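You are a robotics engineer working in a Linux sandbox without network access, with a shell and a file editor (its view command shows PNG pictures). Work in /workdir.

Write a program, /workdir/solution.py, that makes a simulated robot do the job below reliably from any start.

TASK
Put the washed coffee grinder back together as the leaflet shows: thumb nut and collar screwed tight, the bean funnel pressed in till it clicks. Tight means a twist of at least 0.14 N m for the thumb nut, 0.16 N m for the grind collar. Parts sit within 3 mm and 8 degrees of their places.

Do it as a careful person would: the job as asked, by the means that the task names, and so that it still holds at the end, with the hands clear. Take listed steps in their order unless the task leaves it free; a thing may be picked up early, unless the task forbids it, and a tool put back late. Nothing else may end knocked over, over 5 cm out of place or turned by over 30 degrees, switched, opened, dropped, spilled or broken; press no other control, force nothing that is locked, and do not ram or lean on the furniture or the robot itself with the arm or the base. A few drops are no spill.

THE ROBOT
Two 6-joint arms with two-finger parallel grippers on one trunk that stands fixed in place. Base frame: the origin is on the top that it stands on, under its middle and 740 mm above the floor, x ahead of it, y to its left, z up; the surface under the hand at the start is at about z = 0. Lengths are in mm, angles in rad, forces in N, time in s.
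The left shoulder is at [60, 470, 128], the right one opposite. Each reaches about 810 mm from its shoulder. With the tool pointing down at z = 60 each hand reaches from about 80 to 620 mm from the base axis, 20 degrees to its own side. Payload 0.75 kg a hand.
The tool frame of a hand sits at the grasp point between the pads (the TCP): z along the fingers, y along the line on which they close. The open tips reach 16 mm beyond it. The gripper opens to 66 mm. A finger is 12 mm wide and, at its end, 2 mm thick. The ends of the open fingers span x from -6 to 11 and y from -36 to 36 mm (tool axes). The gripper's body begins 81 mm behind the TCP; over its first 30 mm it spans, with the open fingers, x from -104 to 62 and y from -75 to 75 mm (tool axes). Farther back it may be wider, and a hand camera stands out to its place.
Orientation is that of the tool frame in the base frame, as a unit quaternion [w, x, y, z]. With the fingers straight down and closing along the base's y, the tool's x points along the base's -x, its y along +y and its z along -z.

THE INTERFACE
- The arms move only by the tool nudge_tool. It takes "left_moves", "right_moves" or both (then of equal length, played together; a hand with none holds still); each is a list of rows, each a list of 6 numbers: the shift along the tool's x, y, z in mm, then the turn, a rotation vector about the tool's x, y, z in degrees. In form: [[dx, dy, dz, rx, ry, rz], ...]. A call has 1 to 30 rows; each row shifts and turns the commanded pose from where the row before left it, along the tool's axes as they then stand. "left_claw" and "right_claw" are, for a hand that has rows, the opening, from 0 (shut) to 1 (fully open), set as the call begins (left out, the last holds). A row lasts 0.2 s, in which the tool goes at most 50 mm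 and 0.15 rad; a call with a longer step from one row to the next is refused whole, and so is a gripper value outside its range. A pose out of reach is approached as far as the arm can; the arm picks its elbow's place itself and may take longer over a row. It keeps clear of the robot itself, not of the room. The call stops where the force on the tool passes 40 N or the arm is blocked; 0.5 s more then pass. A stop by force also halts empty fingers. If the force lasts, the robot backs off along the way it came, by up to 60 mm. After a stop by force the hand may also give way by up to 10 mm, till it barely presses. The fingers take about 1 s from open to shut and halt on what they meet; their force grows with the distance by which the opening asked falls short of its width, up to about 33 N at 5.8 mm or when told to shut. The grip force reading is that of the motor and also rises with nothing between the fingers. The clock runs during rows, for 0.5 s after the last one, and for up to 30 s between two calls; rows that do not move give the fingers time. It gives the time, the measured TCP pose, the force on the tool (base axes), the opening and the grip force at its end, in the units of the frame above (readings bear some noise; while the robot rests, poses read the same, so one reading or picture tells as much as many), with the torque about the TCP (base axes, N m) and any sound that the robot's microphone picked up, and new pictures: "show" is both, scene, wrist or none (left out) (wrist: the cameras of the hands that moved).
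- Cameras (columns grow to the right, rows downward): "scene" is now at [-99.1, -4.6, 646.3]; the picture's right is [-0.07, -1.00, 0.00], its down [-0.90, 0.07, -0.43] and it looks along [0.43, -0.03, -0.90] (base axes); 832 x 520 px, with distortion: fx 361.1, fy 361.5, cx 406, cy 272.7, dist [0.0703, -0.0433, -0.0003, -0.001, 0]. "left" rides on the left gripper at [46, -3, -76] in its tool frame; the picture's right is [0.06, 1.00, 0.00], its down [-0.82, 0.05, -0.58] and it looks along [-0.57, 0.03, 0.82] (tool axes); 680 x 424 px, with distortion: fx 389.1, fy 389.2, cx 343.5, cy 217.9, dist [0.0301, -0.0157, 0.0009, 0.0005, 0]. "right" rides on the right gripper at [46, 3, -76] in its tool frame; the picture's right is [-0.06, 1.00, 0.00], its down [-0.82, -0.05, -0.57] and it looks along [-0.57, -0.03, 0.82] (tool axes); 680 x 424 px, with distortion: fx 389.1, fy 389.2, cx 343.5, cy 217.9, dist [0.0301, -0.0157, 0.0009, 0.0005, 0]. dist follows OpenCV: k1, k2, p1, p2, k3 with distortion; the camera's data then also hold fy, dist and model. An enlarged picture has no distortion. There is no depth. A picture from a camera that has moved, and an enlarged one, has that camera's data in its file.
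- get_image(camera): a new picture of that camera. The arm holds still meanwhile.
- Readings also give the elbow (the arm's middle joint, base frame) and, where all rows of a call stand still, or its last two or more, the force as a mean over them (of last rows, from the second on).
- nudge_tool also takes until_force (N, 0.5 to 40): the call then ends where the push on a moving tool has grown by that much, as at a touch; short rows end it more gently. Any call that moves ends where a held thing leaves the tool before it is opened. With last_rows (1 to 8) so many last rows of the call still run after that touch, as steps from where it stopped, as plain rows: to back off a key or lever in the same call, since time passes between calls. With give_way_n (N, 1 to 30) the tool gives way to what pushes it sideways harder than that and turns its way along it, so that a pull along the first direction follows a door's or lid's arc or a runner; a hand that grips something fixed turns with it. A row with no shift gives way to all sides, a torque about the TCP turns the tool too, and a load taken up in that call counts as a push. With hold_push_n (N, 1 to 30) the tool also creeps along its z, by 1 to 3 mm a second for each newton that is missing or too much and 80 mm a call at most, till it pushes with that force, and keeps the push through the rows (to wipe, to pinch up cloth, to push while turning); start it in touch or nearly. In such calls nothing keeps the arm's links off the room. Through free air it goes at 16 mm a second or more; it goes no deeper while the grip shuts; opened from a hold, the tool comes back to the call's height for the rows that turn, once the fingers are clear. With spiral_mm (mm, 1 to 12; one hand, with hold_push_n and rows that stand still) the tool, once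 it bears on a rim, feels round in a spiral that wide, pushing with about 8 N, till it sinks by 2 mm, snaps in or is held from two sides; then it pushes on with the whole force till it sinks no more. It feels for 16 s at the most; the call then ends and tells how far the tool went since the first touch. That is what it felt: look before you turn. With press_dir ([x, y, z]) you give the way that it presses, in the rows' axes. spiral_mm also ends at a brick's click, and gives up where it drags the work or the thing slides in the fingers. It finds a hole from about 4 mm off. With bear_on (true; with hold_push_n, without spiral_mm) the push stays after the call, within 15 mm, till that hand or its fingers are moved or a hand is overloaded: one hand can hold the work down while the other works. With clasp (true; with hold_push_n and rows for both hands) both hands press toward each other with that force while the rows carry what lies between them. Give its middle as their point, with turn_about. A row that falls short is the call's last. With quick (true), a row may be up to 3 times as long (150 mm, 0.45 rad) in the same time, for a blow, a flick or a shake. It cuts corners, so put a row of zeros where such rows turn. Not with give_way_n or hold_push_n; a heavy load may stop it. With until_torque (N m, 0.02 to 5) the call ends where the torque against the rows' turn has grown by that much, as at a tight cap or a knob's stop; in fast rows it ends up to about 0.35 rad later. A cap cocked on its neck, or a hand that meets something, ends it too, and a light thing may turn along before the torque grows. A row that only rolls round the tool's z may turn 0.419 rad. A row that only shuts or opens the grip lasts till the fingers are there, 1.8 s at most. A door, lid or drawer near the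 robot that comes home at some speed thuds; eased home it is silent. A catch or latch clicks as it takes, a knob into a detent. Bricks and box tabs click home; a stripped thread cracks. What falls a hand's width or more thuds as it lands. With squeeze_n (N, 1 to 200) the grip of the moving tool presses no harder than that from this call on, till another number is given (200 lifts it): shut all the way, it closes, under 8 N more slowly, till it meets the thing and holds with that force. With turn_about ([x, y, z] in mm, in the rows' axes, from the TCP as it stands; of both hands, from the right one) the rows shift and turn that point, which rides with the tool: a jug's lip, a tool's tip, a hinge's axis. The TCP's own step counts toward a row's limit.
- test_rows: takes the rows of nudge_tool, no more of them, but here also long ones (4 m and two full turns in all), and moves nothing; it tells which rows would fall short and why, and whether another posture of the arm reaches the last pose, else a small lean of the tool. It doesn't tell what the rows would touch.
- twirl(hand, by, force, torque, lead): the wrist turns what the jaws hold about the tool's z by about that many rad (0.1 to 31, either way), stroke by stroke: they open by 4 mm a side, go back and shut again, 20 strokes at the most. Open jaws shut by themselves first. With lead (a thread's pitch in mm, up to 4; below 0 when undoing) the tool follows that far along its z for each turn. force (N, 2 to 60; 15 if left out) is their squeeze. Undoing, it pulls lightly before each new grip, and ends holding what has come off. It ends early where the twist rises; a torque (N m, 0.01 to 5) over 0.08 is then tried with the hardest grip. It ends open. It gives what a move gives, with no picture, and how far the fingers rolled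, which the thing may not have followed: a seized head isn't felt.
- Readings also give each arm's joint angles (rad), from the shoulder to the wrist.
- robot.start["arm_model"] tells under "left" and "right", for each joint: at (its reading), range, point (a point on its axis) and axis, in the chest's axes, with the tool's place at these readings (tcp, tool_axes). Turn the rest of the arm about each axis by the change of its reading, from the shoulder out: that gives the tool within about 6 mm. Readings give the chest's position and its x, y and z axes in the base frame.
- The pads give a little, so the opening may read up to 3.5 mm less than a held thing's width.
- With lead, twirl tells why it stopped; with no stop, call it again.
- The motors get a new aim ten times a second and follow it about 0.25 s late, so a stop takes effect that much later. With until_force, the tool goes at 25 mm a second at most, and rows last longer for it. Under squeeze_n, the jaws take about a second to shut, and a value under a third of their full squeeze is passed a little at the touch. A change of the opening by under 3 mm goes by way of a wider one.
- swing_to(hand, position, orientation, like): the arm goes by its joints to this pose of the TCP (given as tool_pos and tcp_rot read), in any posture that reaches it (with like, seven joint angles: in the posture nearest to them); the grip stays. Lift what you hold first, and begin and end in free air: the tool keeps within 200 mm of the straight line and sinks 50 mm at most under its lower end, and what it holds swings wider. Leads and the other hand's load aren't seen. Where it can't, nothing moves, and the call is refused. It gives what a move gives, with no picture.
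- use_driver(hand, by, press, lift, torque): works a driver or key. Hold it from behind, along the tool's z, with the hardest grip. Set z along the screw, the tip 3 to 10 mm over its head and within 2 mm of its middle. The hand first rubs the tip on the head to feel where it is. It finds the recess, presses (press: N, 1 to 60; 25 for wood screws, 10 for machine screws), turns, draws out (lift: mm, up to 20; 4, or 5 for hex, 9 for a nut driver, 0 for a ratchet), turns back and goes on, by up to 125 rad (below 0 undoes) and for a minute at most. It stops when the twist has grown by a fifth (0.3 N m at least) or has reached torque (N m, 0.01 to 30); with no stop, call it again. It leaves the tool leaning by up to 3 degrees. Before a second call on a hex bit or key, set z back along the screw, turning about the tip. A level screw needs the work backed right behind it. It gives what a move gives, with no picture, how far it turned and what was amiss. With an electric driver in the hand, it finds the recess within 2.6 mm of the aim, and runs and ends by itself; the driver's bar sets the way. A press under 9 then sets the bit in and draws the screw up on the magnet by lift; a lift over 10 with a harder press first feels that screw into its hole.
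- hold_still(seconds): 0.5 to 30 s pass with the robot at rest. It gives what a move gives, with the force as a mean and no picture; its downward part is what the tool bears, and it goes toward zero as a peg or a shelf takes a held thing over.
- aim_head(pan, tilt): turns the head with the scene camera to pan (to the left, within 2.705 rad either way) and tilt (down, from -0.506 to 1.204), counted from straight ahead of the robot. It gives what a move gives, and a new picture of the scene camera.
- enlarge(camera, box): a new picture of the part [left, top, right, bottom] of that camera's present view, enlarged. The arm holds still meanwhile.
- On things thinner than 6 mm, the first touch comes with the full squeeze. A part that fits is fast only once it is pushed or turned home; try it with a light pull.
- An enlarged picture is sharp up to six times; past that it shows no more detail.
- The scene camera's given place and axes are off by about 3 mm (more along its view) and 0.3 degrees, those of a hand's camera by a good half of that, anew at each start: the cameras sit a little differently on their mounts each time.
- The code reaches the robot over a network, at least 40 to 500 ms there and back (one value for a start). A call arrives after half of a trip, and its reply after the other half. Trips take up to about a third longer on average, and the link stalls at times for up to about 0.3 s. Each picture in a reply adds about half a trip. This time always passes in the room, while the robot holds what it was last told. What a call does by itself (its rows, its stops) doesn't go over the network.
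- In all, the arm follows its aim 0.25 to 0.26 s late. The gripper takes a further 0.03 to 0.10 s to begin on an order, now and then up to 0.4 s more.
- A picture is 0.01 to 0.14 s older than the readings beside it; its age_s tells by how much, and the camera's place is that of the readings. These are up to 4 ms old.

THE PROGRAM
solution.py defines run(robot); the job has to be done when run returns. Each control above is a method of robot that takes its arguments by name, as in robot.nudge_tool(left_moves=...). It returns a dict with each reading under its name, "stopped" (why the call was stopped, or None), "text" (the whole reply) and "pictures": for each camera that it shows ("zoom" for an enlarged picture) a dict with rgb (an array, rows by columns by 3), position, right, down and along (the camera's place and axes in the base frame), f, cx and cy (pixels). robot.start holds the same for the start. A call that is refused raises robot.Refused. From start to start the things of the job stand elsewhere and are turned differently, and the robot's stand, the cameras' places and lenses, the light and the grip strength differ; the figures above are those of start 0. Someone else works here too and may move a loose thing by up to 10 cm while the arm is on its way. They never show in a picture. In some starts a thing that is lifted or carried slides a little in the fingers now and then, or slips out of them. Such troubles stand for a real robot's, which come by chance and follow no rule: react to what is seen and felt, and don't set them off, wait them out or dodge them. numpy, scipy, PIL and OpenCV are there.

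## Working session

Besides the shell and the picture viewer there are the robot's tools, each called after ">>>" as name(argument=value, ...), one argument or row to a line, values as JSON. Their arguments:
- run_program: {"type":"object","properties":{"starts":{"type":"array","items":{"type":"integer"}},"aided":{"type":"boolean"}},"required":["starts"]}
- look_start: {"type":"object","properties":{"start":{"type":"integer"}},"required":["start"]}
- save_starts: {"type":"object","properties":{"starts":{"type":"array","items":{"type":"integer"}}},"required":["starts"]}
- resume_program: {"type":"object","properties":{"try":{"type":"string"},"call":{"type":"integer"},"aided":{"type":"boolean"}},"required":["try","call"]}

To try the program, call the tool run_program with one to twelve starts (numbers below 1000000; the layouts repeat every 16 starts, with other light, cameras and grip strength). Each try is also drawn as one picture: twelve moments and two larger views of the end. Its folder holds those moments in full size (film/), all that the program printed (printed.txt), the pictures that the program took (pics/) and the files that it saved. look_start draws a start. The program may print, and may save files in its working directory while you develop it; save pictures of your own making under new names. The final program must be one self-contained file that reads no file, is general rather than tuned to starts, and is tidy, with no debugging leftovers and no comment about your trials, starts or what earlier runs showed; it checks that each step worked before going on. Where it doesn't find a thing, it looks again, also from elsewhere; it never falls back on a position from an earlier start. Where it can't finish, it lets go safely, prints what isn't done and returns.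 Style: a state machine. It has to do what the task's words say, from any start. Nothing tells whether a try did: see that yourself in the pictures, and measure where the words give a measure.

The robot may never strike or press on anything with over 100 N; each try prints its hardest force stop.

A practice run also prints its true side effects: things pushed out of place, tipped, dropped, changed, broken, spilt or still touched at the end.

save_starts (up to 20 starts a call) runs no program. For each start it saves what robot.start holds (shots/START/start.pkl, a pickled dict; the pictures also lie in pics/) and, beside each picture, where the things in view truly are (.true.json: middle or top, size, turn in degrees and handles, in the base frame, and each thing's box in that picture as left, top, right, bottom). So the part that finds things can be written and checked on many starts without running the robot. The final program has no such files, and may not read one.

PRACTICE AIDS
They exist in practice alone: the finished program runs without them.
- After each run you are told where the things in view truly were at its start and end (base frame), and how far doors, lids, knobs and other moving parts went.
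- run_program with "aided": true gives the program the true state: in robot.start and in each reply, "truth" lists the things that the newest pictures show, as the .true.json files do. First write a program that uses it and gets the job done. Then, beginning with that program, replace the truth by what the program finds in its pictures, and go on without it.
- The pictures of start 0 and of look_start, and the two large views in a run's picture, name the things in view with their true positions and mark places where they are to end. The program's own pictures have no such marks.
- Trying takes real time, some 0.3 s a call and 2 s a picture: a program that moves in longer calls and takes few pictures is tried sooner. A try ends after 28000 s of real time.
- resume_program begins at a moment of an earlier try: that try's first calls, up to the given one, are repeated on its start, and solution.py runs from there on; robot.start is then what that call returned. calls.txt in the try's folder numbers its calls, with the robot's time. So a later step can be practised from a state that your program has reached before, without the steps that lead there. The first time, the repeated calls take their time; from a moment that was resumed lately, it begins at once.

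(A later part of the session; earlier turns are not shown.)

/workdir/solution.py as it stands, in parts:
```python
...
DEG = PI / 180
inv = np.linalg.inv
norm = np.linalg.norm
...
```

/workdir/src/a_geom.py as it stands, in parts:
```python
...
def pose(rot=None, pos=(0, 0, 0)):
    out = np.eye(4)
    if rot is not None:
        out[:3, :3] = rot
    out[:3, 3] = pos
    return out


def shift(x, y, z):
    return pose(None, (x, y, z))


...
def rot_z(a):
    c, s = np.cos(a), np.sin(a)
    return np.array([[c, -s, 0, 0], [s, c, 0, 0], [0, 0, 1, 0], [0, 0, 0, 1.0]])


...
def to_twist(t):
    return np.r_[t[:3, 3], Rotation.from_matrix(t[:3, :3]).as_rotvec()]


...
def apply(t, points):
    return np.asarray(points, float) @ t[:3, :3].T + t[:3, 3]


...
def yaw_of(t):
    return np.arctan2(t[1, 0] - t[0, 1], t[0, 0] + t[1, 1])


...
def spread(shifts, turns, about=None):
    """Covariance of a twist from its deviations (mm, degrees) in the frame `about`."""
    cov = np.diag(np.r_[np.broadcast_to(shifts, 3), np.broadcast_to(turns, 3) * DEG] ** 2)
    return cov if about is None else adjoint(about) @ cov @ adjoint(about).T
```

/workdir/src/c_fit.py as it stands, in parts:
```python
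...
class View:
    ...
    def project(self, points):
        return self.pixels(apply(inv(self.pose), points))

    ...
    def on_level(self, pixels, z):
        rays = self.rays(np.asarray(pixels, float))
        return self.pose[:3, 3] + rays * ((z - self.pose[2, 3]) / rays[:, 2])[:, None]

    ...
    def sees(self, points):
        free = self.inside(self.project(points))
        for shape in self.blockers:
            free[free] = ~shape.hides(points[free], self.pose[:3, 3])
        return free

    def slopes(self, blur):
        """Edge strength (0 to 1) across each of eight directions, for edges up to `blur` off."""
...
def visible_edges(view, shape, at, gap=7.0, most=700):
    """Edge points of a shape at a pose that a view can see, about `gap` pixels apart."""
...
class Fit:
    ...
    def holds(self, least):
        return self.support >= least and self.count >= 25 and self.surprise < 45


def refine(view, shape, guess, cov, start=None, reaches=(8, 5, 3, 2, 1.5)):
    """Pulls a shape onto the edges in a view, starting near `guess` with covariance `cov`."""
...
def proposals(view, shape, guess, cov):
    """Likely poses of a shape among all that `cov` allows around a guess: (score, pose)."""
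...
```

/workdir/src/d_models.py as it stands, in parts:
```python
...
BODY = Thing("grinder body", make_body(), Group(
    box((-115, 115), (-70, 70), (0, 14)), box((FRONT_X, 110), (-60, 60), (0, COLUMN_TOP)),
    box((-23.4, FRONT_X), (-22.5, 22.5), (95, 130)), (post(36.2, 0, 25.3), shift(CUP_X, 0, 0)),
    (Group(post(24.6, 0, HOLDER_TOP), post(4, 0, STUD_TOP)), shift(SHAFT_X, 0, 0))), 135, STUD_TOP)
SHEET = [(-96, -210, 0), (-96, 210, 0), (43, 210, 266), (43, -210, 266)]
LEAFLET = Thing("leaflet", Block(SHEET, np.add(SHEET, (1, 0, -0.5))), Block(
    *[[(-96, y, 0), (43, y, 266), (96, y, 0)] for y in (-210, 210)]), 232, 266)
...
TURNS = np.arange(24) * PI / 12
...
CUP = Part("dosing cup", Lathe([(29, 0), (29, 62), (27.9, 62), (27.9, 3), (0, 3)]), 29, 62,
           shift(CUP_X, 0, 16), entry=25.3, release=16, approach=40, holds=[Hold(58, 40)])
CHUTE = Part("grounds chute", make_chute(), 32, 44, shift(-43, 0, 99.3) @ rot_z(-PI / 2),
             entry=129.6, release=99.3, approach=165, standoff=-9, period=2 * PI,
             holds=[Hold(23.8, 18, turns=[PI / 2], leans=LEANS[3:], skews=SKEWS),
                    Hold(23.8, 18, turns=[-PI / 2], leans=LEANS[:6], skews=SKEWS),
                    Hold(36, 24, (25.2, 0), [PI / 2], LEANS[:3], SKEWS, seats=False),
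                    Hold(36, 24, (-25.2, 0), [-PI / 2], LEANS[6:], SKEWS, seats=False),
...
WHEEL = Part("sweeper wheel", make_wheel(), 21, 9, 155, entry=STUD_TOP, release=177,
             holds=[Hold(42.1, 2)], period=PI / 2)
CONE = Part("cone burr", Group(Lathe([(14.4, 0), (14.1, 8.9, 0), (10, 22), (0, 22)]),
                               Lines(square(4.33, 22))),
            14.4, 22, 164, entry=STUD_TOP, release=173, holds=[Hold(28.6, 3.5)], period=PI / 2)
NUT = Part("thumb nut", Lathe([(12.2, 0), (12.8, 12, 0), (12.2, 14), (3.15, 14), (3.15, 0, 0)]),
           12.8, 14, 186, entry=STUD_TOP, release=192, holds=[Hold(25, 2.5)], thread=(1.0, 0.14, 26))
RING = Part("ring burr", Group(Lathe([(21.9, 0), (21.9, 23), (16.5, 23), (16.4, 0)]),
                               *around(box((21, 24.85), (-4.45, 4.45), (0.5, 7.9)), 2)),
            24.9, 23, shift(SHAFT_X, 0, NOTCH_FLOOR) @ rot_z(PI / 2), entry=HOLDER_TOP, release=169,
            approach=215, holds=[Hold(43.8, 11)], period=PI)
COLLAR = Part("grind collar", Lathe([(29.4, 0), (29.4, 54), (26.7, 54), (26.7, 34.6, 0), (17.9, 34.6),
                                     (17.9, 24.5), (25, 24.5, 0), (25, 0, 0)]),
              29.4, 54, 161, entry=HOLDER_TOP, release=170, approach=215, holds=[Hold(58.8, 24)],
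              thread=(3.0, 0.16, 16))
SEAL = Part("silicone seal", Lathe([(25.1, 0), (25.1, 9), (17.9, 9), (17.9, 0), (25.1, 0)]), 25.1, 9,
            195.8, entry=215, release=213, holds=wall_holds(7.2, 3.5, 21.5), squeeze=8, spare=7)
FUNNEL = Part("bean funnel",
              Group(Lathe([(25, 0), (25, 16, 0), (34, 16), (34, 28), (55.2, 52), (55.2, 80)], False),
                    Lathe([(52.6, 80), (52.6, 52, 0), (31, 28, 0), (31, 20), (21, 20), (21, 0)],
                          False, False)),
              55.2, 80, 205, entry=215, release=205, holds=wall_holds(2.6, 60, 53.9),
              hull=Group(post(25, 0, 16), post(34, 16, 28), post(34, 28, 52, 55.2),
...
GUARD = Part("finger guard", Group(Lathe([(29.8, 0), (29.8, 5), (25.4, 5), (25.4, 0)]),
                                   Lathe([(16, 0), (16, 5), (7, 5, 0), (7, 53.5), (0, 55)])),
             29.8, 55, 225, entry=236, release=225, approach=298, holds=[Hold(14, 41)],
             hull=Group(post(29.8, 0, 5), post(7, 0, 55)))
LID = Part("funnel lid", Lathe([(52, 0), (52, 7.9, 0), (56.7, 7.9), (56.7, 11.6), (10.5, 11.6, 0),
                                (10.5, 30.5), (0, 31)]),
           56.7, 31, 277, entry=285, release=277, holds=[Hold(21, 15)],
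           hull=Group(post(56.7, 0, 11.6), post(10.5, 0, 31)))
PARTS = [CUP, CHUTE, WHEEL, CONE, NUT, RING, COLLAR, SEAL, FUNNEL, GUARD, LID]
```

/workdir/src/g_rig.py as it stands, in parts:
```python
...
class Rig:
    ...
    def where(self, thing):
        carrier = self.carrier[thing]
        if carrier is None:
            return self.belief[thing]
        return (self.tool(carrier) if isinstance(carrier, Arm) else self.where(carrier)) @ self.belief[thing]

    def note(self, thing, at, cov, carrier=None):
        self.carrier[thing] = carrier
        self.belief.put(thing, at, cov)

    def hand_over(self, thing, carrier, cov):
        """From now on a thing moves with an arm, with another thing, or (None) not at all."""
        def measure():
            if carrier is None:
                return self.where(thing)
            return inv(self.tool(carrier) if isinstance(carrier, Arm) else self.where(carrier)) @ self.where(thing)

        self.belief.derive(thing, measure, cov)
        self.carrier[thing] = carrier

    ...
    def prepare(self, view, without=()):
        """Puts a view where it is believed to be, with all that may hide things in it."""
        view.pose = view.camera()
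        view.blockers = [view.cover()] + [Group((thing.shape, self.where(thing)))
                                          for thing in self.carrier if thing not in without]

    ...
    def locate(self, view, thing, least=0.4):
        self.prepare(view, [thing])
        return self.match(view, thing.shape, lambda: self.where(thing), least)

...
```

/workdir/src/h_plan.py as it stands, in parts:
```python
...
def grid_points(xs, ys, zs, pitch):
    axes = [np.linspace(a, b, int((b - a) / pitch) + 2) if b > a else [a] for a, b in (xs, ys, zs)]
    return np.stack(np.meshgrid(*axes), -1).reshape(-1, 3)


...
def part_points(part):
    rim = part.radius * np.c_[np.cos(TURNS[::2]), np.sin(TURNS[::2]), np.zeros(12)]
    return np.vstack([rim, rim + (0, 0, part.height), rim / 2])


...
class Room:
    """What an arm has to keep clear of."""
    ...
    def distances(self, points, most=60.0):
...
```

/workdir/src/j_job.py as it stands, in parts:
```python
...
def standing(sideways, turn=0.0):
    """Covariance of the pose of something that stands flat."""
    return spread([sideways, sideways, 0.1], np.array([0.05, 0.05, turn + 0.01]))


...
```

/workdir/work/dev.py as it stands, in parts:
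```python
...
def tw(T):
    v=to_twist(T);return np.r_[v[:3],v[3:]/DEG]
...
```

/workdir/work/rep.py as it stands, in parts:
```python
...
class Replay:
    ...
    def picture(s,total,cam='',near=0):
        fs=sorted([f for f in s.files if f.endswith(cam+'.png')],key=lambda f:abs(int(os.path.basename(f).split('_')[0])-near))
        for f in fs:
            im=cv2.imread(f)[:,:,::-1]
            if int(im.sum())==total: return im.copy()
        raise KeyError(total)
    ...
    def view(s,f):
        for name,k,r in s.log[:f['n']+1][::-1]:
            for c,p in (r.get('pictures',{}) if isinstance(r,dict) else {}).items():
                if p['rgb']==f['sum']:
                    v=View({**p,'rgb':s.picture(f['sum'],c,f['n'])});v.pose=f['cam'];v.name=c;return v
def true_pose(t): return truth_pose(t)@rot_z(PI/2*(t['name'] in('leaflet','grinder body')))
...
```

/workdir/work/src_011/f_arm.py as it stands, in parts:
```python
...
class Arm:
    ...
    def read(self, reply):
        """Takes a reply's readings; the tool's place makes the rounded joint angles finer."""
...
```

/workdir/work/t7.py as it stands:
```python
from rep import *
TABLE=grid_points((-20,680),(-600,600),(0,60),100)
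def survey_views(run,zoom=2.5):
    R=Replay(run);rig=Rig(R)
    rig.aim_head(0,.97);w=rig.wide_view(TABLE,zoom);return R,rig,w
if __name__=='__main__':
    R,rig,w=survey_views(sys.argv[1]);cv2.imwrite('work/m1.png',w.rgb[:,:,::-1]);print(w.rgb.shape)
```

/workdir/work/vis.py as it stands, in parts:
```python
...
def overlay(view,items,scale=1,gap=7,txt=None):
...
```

View /workdir/work/m1.png

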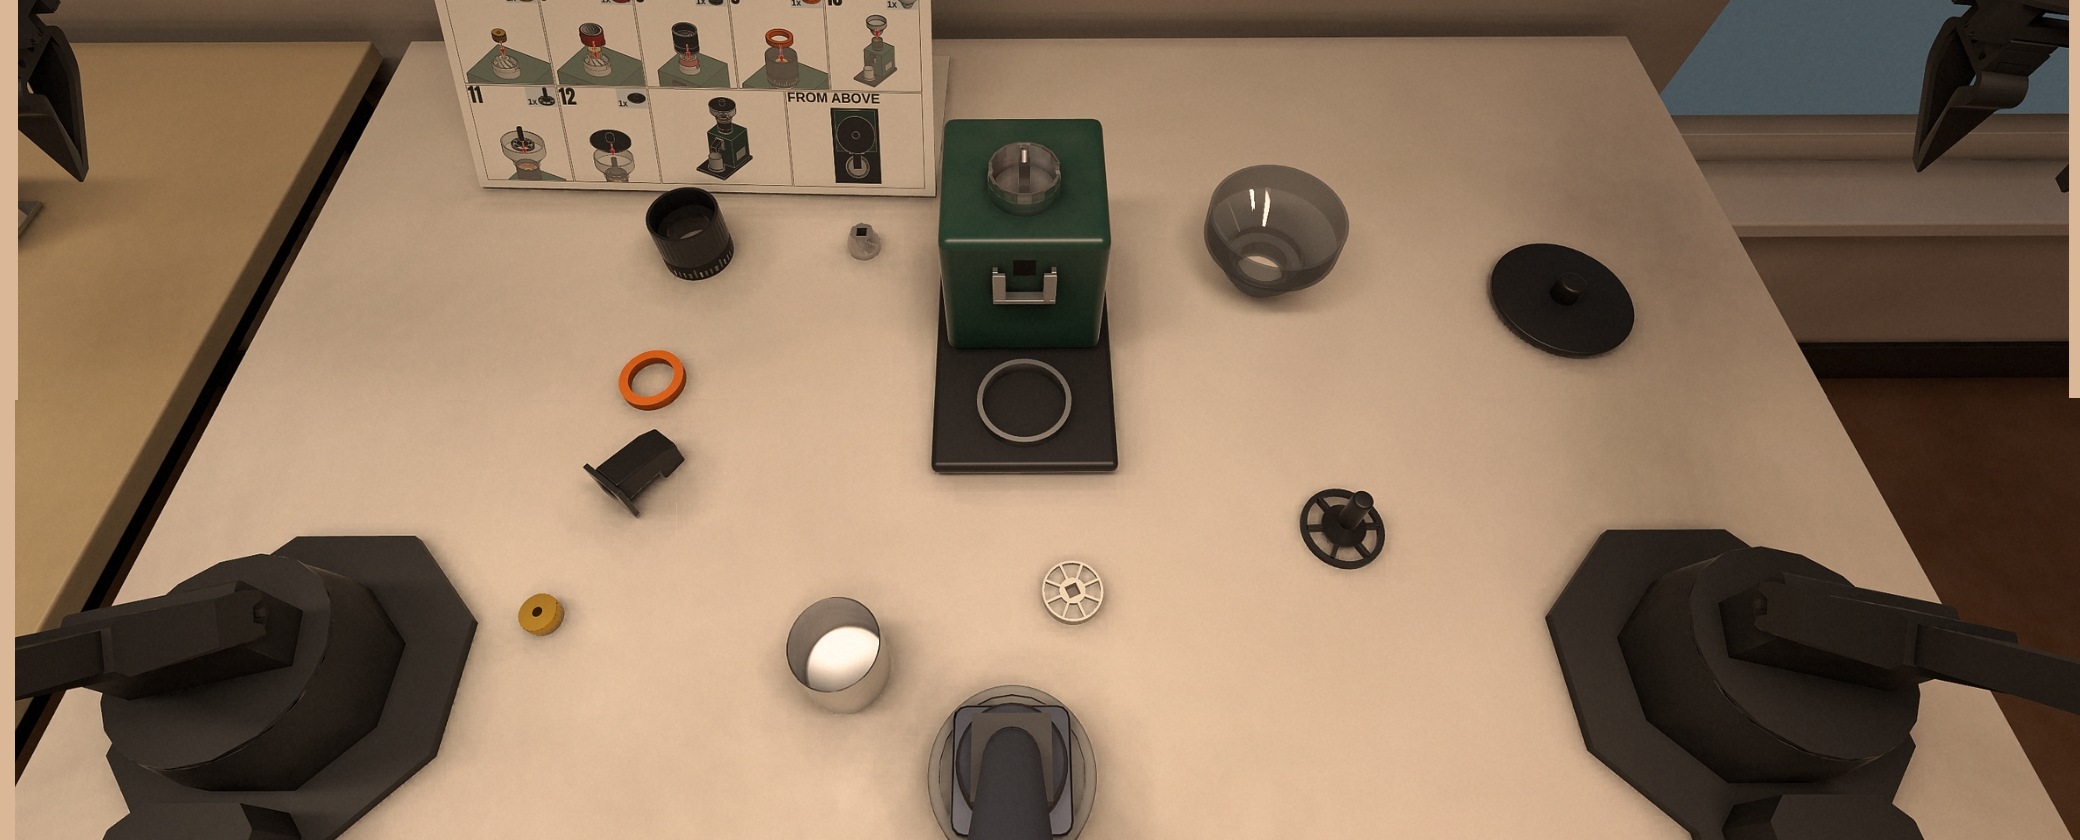

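```bash
cd /workdir; cat > src/i_find.py <<'EOF'
# ---------------------------------------------------------------- finding things

TABLE = grid_points((-20, 680), (-600, 600), (0, 60), 100)
GROUND = grid_points((0, 660), (-580, 580), (10, 10), 9.9)
CELL = 50.0


def standing(sideways, turn=0.0):
    """Covariance of the pose of something that stands flat."""
    return spread([sideways, sideways, 0.1], np.array([0.05, 0.05, turn + 0.01]))


def upright(at):
    return shift(at[0, 3], at[1, 3], 0) @ rot_z(yaw_of(at))


def likeliest(view, shape, guesses, cov, count, apart):
    """Fits of a standing shape from the best few starts near some guesses, best first."""
    starts = []
    for _, at in sorted((found for guess in guesses for found in proposals(view, shape, guess, cov)),
                        key=lambda found: -found[0]):
        if all(norm(to_twist(inv(at) @ other) * [1, 1, 1, 50, 50, 50]) > apart for other in starts):
            starts.append(at)
        if len(starts) == count:
            break
    return sorted((refine(view, shape, at, cov / 9) for at in starts), key=lambda fit: -fit.merit())


def outline(view, thing, at):
    """The convex outline of a thing in a picture."""
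    edges = thing.shape.edges(apply(inv(at), view.pose[:3, 3]), 6.0)
    return cv2.convexHull(view.project(apply(at, edges[:, :3])).clip(-500, 3000).astype(np.int32))


def tint(view, part, at):
    """Shade, redness and yellowness of a part against the table around it."""
    hull = outline(view, part, at)
    left, top, width, height = cv2.boundingRect(hull)
    corner = np.maximum((left - width // 2, top - height // 2), 0)
    patch = view.rgb[corner[1]:max(0, top + 3 * height // 2), corner[0]:max(0, left + 3 * width // 2)] + 4.0
    mask = np.zeros(patch.shape[:2], np.uint8)
    if mask.size:
        cv2.fillConvexPoly(mask, (hull - corner).astype(np.int32), 1)
    if mask.all() or not mask.any():
        return np.full(3, 9.0)
    ratio = np.log(patch[mask == 1] / np.percentile(patch[mask == 0], 75, axis=0))
    return np.r_[np.percentile(ratio.mean(1), 35), np.percentile(-np.diff(ratio), 70, axis=0)]


def likeness(view, part, fit):
    """How well a fit's edges and colour suit a part."""
    off = np.abs(tint(view, part, fit.pose) - part.tint) - (0.4, 0.15, 0.3)
    return fit.merit() - 0.5 * norm(off.clip(0))


def find_body(rig, view):
    """Looks for the grinder around the largest green patch."""
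    colour = cv2.blur(view.rgb, (5, 5)) + 6.0
    colour = np.log(colour / np.median(colour, (0, 1)))
    green = (colour[..., 1] - colour[..., 0] > 0.35) & (colour[..., 1] - colour[..., 2] > -0.1)
    count, _, stats, middles = cv2.connectedComponentsWithStats(green.astype(np.uint8))
    if count < 2:
        return False
    column = view.on_level(middles[1:][[stats[1:, cv2.CC_STAT_AREA].argmax()]], 110)[0]
    guesses = [shift(*column[:2], 0) @ rot_z(turn) @ shift(-30, 0, 0) for turn in TURNS]
    for fit in likeliest(view, BODY.shape, guesses, standing(15, 4), 5, 10)[:1]:
        if fit.holds(0.35):
            rig.note(BODY, upright(fit.pose), standing(8, 3))
            return rig.locate(view, BODY, 0.35)
    return False


def find_leaflet(rig, view):
    """Looks for the leaflet, which stands behind the parts and faces the robot."""
    guesses = [shift(*spot) @ rot_z(turn) for spot in grid_points((420, 740), (-480, 480), (0, 0), 80)
               for turn in np.arange(-2, 3) * 12 * DEG]
    for fit in likeliest(view, LEAFLET.shape, guesses, standing(16, 3), 8, 15)[:1]:
        if fit.holds(0.45):
            rig.note(LEAFLET, upright(fit.pose), standing(6, 2))
    return LEAFLET in rig.carrier


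def free_ground(rig):
    """Points just above the table where no known thing stands."""
    return GROUND[Room(rig, rig.arms[0]).distances(GROUND) > 8]


def unexplained(rig, view):
    """Free ground at which a view shows more than the bare table."""
    rig.prepare(view)
    ground = free_ground(rig)
    ground = ground[view.sees(ground)]
    columns, rows = view.project(ground).astype(int).T
    return ground[cv2.blur(view.slopes(3).max(0), (25, 25))[rows, columns] > 0.3]


def find_parts(rig, view, parts, least=0.45):
    """Looks for parts standing anywhere in a view, and notes those that it shows clearly."""
    for batch in ([part for part in parts if part is not CHUTE], [part for part in parts if part is CHUTE]):
        cells = np.unique(np.round(unexplained(rig, view)[:, :2] / CELL), axis=0) * CELL if batch else []
        view.blockers = [shape for shape in view.blockers if shape.near(view, cells)]
EOF
python - <<'EOF'
import re
s=open('/workdir/src/i_find.py').read()
s=s[:s.index('def find_parts')]
s+='''def find_parts(rig, view, parts, least=0.45):
    """Looks for parts standing anywhere in a view, and notes those that it shows clearly."""
    cells = np.unique(np.round(unexplained(rig, view)[:, :2] / CELL), axis=0) * CELL
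    view.blockers, found = [], []
    for part in parts:
        turns, cov = (TURNS, standing(11, 4)) if part is CHUTE else ([0], standing(11))
        spots = [shift(*cell, 0) for cell in cells if part is not CHUTE or is_dark(view, cell)]
        guesses = [spot @ rot_z(turn) for spot in spots for turn in turns]
        found += [(likeness(view, part, fit), part, upright(fit.pose))
                  for fit in likeliest(view, part.shape, guesses, cov, 6, 12)]
    for merit, part, at in sorted(found, key=lambda candidate: -candidate[0]):
        if merit > least and part not in rig.carrier and is_vacant(rig, view, part, at):
            rig.note(part, at, standing(8, 4 if part is CHUTE else 0))
            if not rig.locate(view, part):
                rig.forget(part)
'''
s=s.replace('''def find_parts(''','''def is_dark(view, cell):
    columns, rows = view.project(grid_points(*[(c - 35, c + 35) for c in cell], (20, 20), 7)).astype(int).T
    shades = view.rgb[rows.clip(0, view.height - 1), columns.clip(0, view.width - 1)].mean(1) + 4
    return np.percentile(shades, 15) < 0.5 * np.percentile(shades, 95)


def is_vacant(rig, view, part, at):
    """Whether a part could stand somewhere and be seen there, given the known things."""
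    rig.prepare(view)
    points = apply(at, part_points(part) * (0.7, 0.7, 1))
    middle = tuple(view.project(points.mean(0)))
    behind = any(cv2.pointPolygonTest(outline(view, thing, rig.where(thing)), middle, False) > 0
                 for thing in rig.carrier if thing is not LEAFLET and thing is not BODY)
    return not behind and view.sees(points).mean() > 0.4 and Room(rig, rig.arms[0]).distances(points).min() > 0


def find_parts(''')
open('/workdir/src/i_find.py','w').write(s+'\n\n')
s=open('/workdir/src/g_rig.py').read()
s=s.replace('''    def hand_over(self''','''    def forget(self, thing):
        self.carrier.pop(thing, None)

    def hand_over(self''')
open('/workdir/src/g_rig.py','w').write(s)
s=open('/workdir/src/j_job.py').read()
s=re.sub(r'def standing.*?\n\n\n','',s,1,re.S)
open('/workdir/src/j_job.py','w').write(s)
EOF
cat > work/t9.py <<'EOF'
from t7 import *
import time
TINT={CUP:(-.6,0,0),CHUTE:(-1.3,0,0),WHEEL:(-.3,0,0),CONE:(-.45,0,0),NUT:(-.6,.2,.9),RING:(-.7,.45,0),COLLAR:(-1.8,0,0),SEAL:(-.7,.6,.9),FUNNEL:(-.7,0,0),GUARD:(-1.5,0,0),LID:(-1.7,0,0)}
for p,v in TINT.items():
    if not hasattr(p,'tint'): p.tint=v
def err(rig,T,th):
    if th not in rig.carrier: return '%s MISSING'%th.name
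    if th.name not in T: return '%s ? %s'%(th.name,rig.where(th)[:2,3])
    d=tw(inv(true_pose(T[th.name]))@rig.where(th));return '%s %.0f'%(th.name.split()[-1],norm(d[:2]))+(' y%.0f'%d[5] if th in(BODY,LEAFLET,CHUTE) else '')
if __name__=='__main__':
  for run in sys.argv[1:]:
    R,rig,w=survey_views(run);t=time.time();T=R.truth
    rig.prepare(w);find_body(rig,w);t1=time.time()
    rig.prepare(rig.overview);rig.overview.blockers=rig.overview.blockers[1:];find_leaflet(rig,rig.overview);t2=time.time()
    find_parts(rig,w,[p for p in PARTS if p is not CHUTE]);t3=time.time();find_parts(rig,w,[CHUTE])
    print(run,' | '.join(err(rig,T,th) for th in [BODY,LEAFLET]+PARTS),'%.0f %.0f %.0f %.0fs'%(t1-t,t2-t1,t3-t2,time.time()-t3))
    print('    ',' '.join('%s%s'%(p.name.split()[-1][:3],tint(w,p,rig.where(p)).round(1)) for p in PARTS if p in rig.carrier))
EOF
python work/t9.py 012_start16 012_start17 012_start18
```

```text
012_start16 body 4 y0 | leaflet 16 y1 | cup 3 | chute 3 y-0 | wheel 3 | burr 5 | nut 2 | ring burr MISSING | collar 5 | seal 3 | funnel 4 | guard 3 | lid 4 3 4 8 20s
     cup[-0.5  0.  -0. ] chu[-1.6  0.   0. ] whe[-0.2 -0.   0. ] bur[-0.5  0.   0. ] nut[-0.7  0.2  0.9] col[-1.9  0.1  0.1] sea[-0.7  0.6  1. ] fun[-0.7 -0.  -0. ] gua[-1.6  0.   0. ] lid[-1.7  0.  -0. ]
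012_start17 body 0 y0 | leaflet 13 y0 | cup 1 | grounds chute MISSING | wheel 1 | burr 1 | nut 1 | burr 1 | collar 1 | seal 1 | funnel 1 | guard 1 | lid 1 4 4 9 16s
     cup[-0.5  0.   0. ] whe[-0.3 -0.   0. ] bur[-0.4  0.   0. ] nut[-1.3  0.3  1. ] bur[-0.9  0.7  0. ] col[-1.9  0.1  0. ] sea[-0.7  0.6  0.9] fun[-0.7 -0.  -0. ] gua[-1.7  0.   0. ] lid[-1.7  0.  -0. ]
012_start18 body 5 y0 | leaflet 17 y-0 | cup 5 | chute 3 y-0 | wheel 3 | burr 5 | nut 4 | burr 5 | collar 4 | seal 4 | funnel 5 | guard 5 | lid 5 5 5 10 23s
     cup[-0.4  0.  -0. ] chu[-1.4  0.   0. ] whe[-0.2 -0.  -0. ] bur[-0.5  0.   0. ] nut[-0.8  0.2  0.9] bur[-0.8  0.6  0. ] col[-1.3  0.   0. ] sea[-0.7  0.6  1. ] fun[-0.7 -0.  -0. ] gua[-1.6  0.   0. ] lid[-1.7  0.  -0. ]<stdin>:45: DeprecationWarning: 'count' is passed as positional argument
```

```bash
cd /workdir; (python work/t9.py 012_start19 012_start20 012_start21 012_start22 012_start23 > work/o1.txt &  python work/t9.py 012_start24 012_start25 012_start29 012_start31 > work/o2.txt; wait; cat work/o1.txt work/o2.txt)
cat > work/t10.py <<'EOF'
from t9 import *
R,rig,w=survey_views(sys.argv[1]);rig.prepare(w);find_body(rig,w)
o=rig.overview;rig.prepare(o);find_leaflet(rig,o);o.blockers=[]
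a=overlay(o,[(LEAFLET.shape,rig.where(LEAFLET)),(LEAFLET.shape,true_pose(R.truth['leaflet']))],scale=2.5)
print(rig.where(LEAFLET)[:3,3],R.truth['leaflet'])
g=unexplained(rig,w);im=w.rgb[:,:,::-1].copy()
for p in w.project(g): cv2.circle(im,tuple(p.astype(int).tolist()),2,(0,0,255),-1)
cv2.imwrite('work/m1.png',np.vstack([a[:600],im]))
EOF
python work/t10.py 012_start16
```

```text
012_start19 body 4 y0 | leaflet 15 y0 | cup 5 | chute 4 y-1 | wheel 4 | burr 4 | nut 3 | ring burr MISSING | collar 4 | seal 3 | funnel 5 | guard 5 | lid 4 5 5 9 21s
     cup[-0.6  0.   0. ] chu[-1.5  0.   0. ] whe[-0.2 -0.   0. ] bur[-0.3 -0.   0. ] nut[-1.2  0.3  1. ] col[-1.8  0.   0. ] sea[-0.7  0.6  0.9] fun[-0.7 -0.  -0. ] gua[-1.6  0.   0. ] lid[-1.6  0.  -0. ]
012_start20 body 3 y-0 | leaflet 11 y-0 | cup 3 | chute 3 y-0 | wheel 3 | burr 3 | nut 2 | burr 2 | collar 3 | seal 3 | funnel 3 | guard 2 | lid 2 4 4 9 19s
     cup[-0.7  0.  -0. ] chu[-1.5  0.   0. ] whe[-0.4  0.   0. ] bur[-0.3  0.   0. ] nut[-0.7  0.2  0.9] bur[-0.6  0.4  0. ] col[-1.8  0.   0. ] sea[-0.7  0.6  0.9] fun[-0.8 -0.  -0. ] gua[-1.6  0.   0. ] lid[-1.7  0.  -0. ]
012_start21 body 7 y0 | leaflet 20 y-0 | cup 6 | chute 7 y-0 | wheel 8 | burr 7 | nut 7 | burr 7 | collar 8 | seal 8 | funnel 8 | guard 6 | lid 7 4 4 9 19s
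     cup[-0.5  0.   0. ] chu[-1.2  0.   0. ] whe[-0.3 -0.   0. ] bur[-0.5  0.   0. ] nut[-0.8  0.2  0.9] bur[-0.7  0.6  0. ] col[-1.7  0.   0. ] sea[-0.7  0.6  0.9] fun[-0.7 -0.  -0. ] gua[-1.6  0.   0. ] lid[-1.7  0.  -0. ]
012_start22 body 4 y-0 | leaflet ? [653.03 239.32] | cup 3 | chute 4 y-0 | wheel 3 | burr 5 | nut 4 | burr 5 | collar 5 | seal 5 | funnel 3 | guard 4 | lid 2 4 4 10 24s
     cup[-0.5  0.   0. ] chu[-1.3  0.   0. ] whe[-0.2 -0.   0. ] bur[-0.5  0.   0. ] nut[-0.8  0.2  0.9] bur[-0.9  0.8  0.1] col[-1.8  0.1  0. ] sea[-0.7  0.6  0.9] fun[-0.7 -0.  -0. ] gua[-1.7  0.1  0. ] lid[-1.6 -0.  -0.1]
012_start23 body 4 y-0 | leaflet ? [666.03 240.01] | cup 3 | chute 4 y1 | wheel 3 | burr 3 | nut 4 | burr 3 | collar 2 | seal 3 | funnel 5 | guard 3 | lid 2 3 4 9 20s
     cup[-0.7  0.   0. ] chu[-1.5  0.   0. ] whe[-0.4  0.   0. ] bur[-0.5  0.   0. ] nut[-1.3  0.3  1.1] bur[-0.7  0.6  0. ] col[-1.3  0.   0. ] sea[-0.7  0.6  0.9] fun[-0.7 -0.  -0. ] gua[-1.6  0.   0. ] lid[-1.7  0.  -0. ]
012_start24 body 5 y0 | leaflet 16 y0 | cup 6 | chute 5 y1 | wheel 6 | burr 4 | nut 3 | burr 4 | collar 4 | seal 5 | funnel 5 | guard 4 | lid 5 3 4 9 18s
     cup[-1.  -0.   0.1] chu[-1.5  0.   0. ] whe[-0.4  0.   0. ] bur[-0.3  0.   0. ] nut[-0.7  0.2  0.9] bur[-0.7  0.5  0. ] col[-1.7  0.   0. ] sea[-0.8  0.6  1. ] fun[-0.7 -0.  -0. ] gua[-1.6  0.   0. ] lid[-1.7  0.  -0. ]
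012_start25 body 2 y0 | leaflet 12 y-0 | cup 1 | grounds chute MISSING | wheel 3 | burr 4 | nut 3 | burr 3 | collar 3 | seal 3 | funnel 2 | guard 1 | lid 1 4 5 10 19s
     cup[-0.5  0.   0. ] whe[-0.4  0.   0. ] bur[-0.4  0.   0. ] nut[-1.3  0.3  1.1] bur[-0.9  0.7  0.1] col[-1.9  0.   0. ] sea[-0.7  0.6  0.9] fun[-0.7 -0.  -0. ] gua[-1.7  0.   0. ] lid[-1.7  0.  -0. ]
012_start29 body 2 y0 | leaflet 13 y1 | cup 3 | grounds chute MISSING | wheel 1 | burr 1 | nut 1 | burr 1 | collar 1 | seal 0 | funnel 3 | guard 2 | lid 3 3 4 9 19s
     cup[-0.6  0.   0. ] whe[-0.2 -0.   0. ] bur[-0.5  0.   0. ] nut[-1.   0.3  1. ] bur[-0.8  0.7  0. ] col[-1.8  0.1  0. ] sea[-0.7  0.6  0.9] fun[-0.8  0.  -0. ] gua[-1.7  0.1  0. ] lid[-1.7  0.  -0.1]
012_start31 body 3 y-0 | leaflet 21 y-1 | cup 3 | chute 4 y-0 | wheel 5 | burr 5 | nut 4 | burr 5 | grind collar MISSING | seal 4 | funnel 3 | guard 2 | lid 1 4 4 9 17s
     cup[-0.4 -0.  -0. ] chu[-1.2  0.   0. ] whe[-0.3  0.   0. ] bur[-0.5  0.   0. ] nut[-0.4  0.2  0.9] bur[-0.7  0.5  0. ] sea[-0.6  0.6  0.8] fun[-0.7 -0.  -0. ] gua[-1.6  0.   0. ] lid[-1.7  0.  -0.1]
[603.46 281.02   0.  ] {'name': 'leaflet', 'centre': [588.0, 276.0, 133.0], 'size': [420.0, 193.0, 265.0], 'yaw': -92.0, 'tilt': 0, 'foot_top_z': [0.0, 265.0]}
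```

View /workdir/work/m1.png

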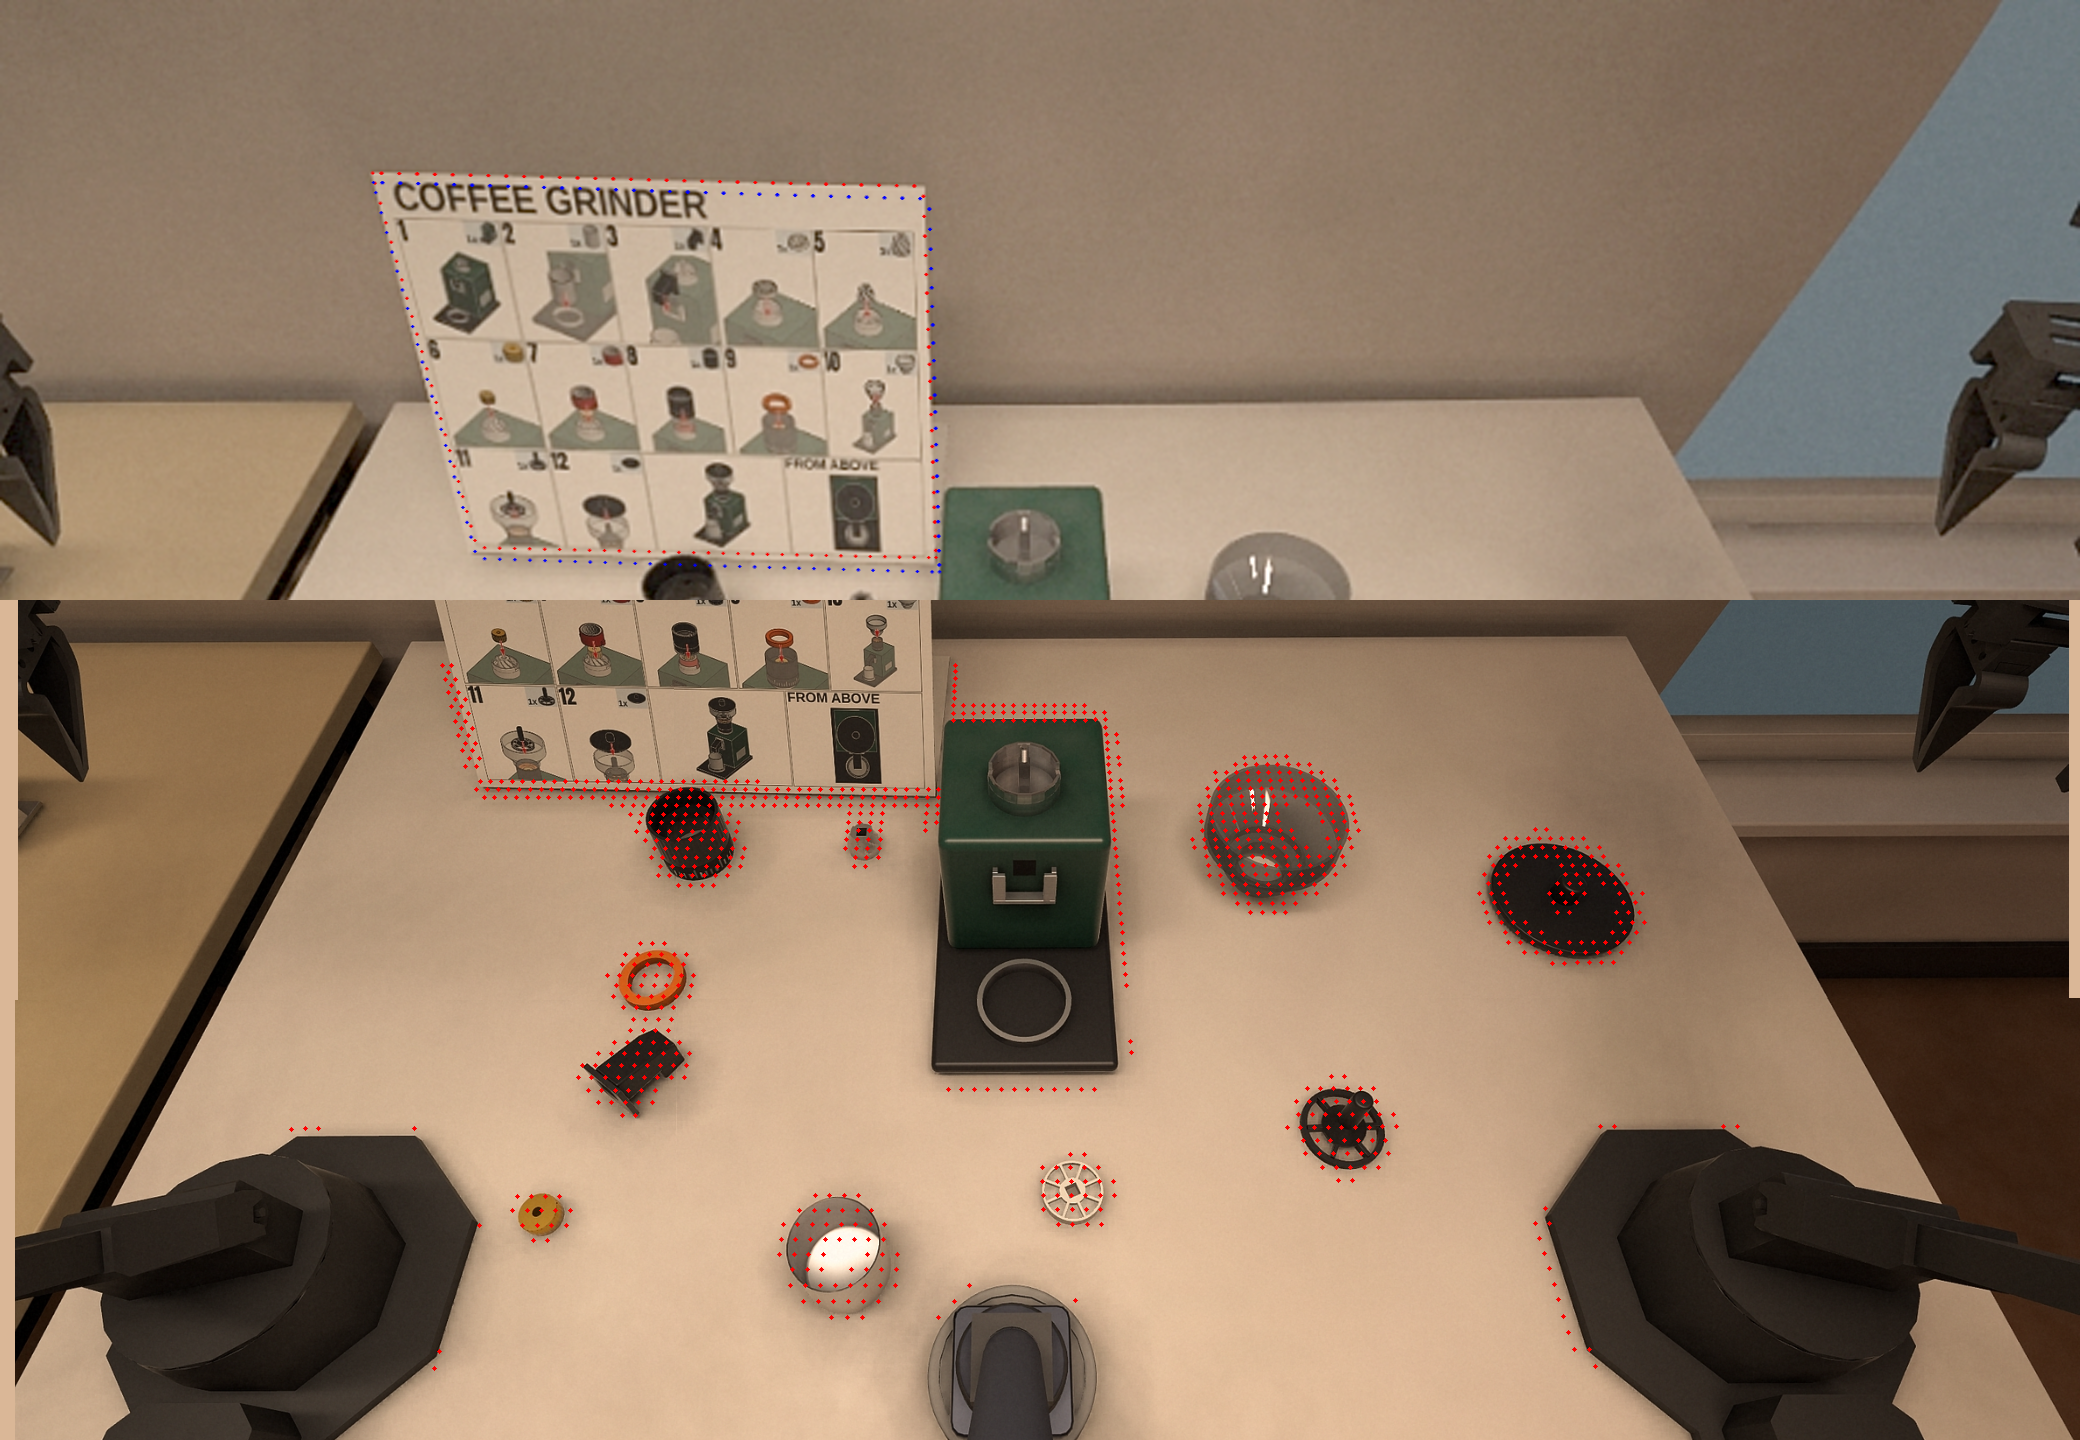

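```bash
cd /workdir; python - <<'EOF'
s=open('/workdir/src/d_models.py').read()
s=s.replace("SHEET = [(-96, -210, 0), (-96, 210, 0), (43, 210, 266), (43, -210, 266)]","SHEET = [(-85, -207, 0), (-85, 207, 0), (56, 207, 266), (56, -207, 266)]")
open('/workdir/src/d_models.py','w').write(s)
s=open('/workdir/src/i_find.py').read()
s=s.replace('''    columns, rows = view.project(ground).astype(int).T
    return ground[cv2.blur(view.slopes(3).max(0), (25, 25))[rows, columns] > 0.3]''','''    edges = view.slopes(3).max(0)
    for thing in rig.carrier:
        for pixel in view.project(apply(rig.where(thing), visible_edges(view, thing.shape, rig.where(thing))[:, :3])):
            cv2.circle(edges, pixel.astype(int).tolist(), 14 if thing is LEAFLET else 9, 0, -1)
    columns, rows = view.project(ground).astype(int).T
    return ground[cv2.blur(edges, (25, 25))[rows, columns] > 0.3]''')
s=s.replace('''    rig.prepare(view)
    ground = free_ground(rig)
    ground = ground[view.sees(ground)]
    edges = view.slopes(3).max(0)
    for thing in rig.carrier:
''','''    edges = view.slopes(3).max(0)
    for thing in rig.carrier:
        rig.prepare(view, [thing])
''').replace('''    columns, rows = view.project(ground).astype(int).T
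    return ground[cv2.blur(edges''','''    rig.prepare(view)
    ground = free_ground(rig)
    ground = ground[view.sees(ground)]
    columns, rows = view.project(ground).astype(int).T
    return ground[cv2.blur(edges''')
open('/workdir/src/i_find.py','w').write(s)
EOF
cat > work/t10.py <<'EOF'
from t9 import *
R,rig,w=survey_views(sys.argv[1]);rig.prepare(w);find_body(rig,w)
o=rig.overview;rig.prepare(o);find_leaflet(rig,o);print(err(rig,R.truth,LEAFLET))
find_parts(rig,w,[p for p in PARTS if p is not CHUTE])
g=unexplained(rig,w);im=w.rgb[:,:,::-1].copy()
for p in w.project(g): cv2.circle(im,tuple(p.astype(int).tolist()),2,(0,0,255),-1)
cells = np.unique(np.round(g[:, :2] / CELL), axis=0) * CELL
print([(c,is_dark(w,c)) for c in cells]);w.blockers=[]
for f in likeliest(w,CHUTE.shape,[shift(*c,0)@rot_z(t) for c in cells for t in TURNS],standing(11,4),6,12): print(f.support,likeness(w,CHUTE,f),tw(f.pose),tint(w,CHUTE,f.pose))
print(R.truth[CHUTE.name])
cv2.imwrite('work/m1.png',im)
EOF
python work/t10.py 012_start25
```

```text
leaflet 2 y-0
[(array([   0., -350.]), np.True_), (array([  0., 350.]), np.True_), (array([ 100., -350.]), np.True_), (array([100., 350.]), np.True_), (array([ 150., -500.]), np.True_), (array([ 150., -450.]), np.True_), (array([150., 250.]), np.True_), (array([150., 300.]), np.True_), (array([150., 500.]), np.True_), (array([ 200., -550.]), np.True_), (array([200., 250.]), np.True_), (array([200., 300.]), np.True_), (array([ 250., -550.]), np.True_), (array([ 300., -600.]), np.True_), (array([ 300., -550.]), np.True_), (array([ 350., -600.]), np.False_), (array([ 350., -550.]), np.False_), (array([ 400., -600.]), np.False_), (array([ 400., -550.]), np.False_), (array([ 450., -600.]), np.False_), (array([ 450., -550.]), np.False_), (array([ 450., -100.]),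 np.True_), (array([ 500., -600.]), np.False_), (array([ 500., -550.]), np.False_), (array([ 550., -600.]), np.False_), (array([ 550., -550.]), np.False_), (array([550., -50.]), np.False_), (array([ 600., -600.]), np.False_), (array([ 600., -550.]), np.False_), (array([ 650., -600.]), np.False_), (array([ 650., -550.]), np.False_)]
0.42549631696321827 0.42502634775671105 [177.15 285.82   0.     0.    -0.   165.34] [-1.69  0.03  0.02]
0.3792717663775639 0.3750281050338952 [182.62 282.2   -0.    -0.    -0.   150.13] [-1.71  0.03  0.02]
0.37151854917524996 0.22786452436322796 [537.46 -45.96  -0.    -0.    -0.     0.07] [-0.61 -0.02 -0.03]
0.3266858879808619 0.16906174108892008 [543.52 -46.31  -0.    -0.    -0.   -14.93] [-0.58 -0.02 -0.03]
0.27378704193908326 0.27337602206315964 [174.62 276.8   -0.    -0.    -0.   -28.99] [-1.68  0.02  0.02]
0.25324017208572175 0.2528812465312316 [182.07 275.88   0.    -0.    -0.   -14.71] [-1.65  0.02  0.01]
{'name': 'grounds chute', 'centre': [181.0, 281.0, 22.0], 'size': [36.0, 54.0, 44.0], 'yaw': 157.0, 'tilt': 0, 'foot_top_z': [0.0, 44.0]}
```

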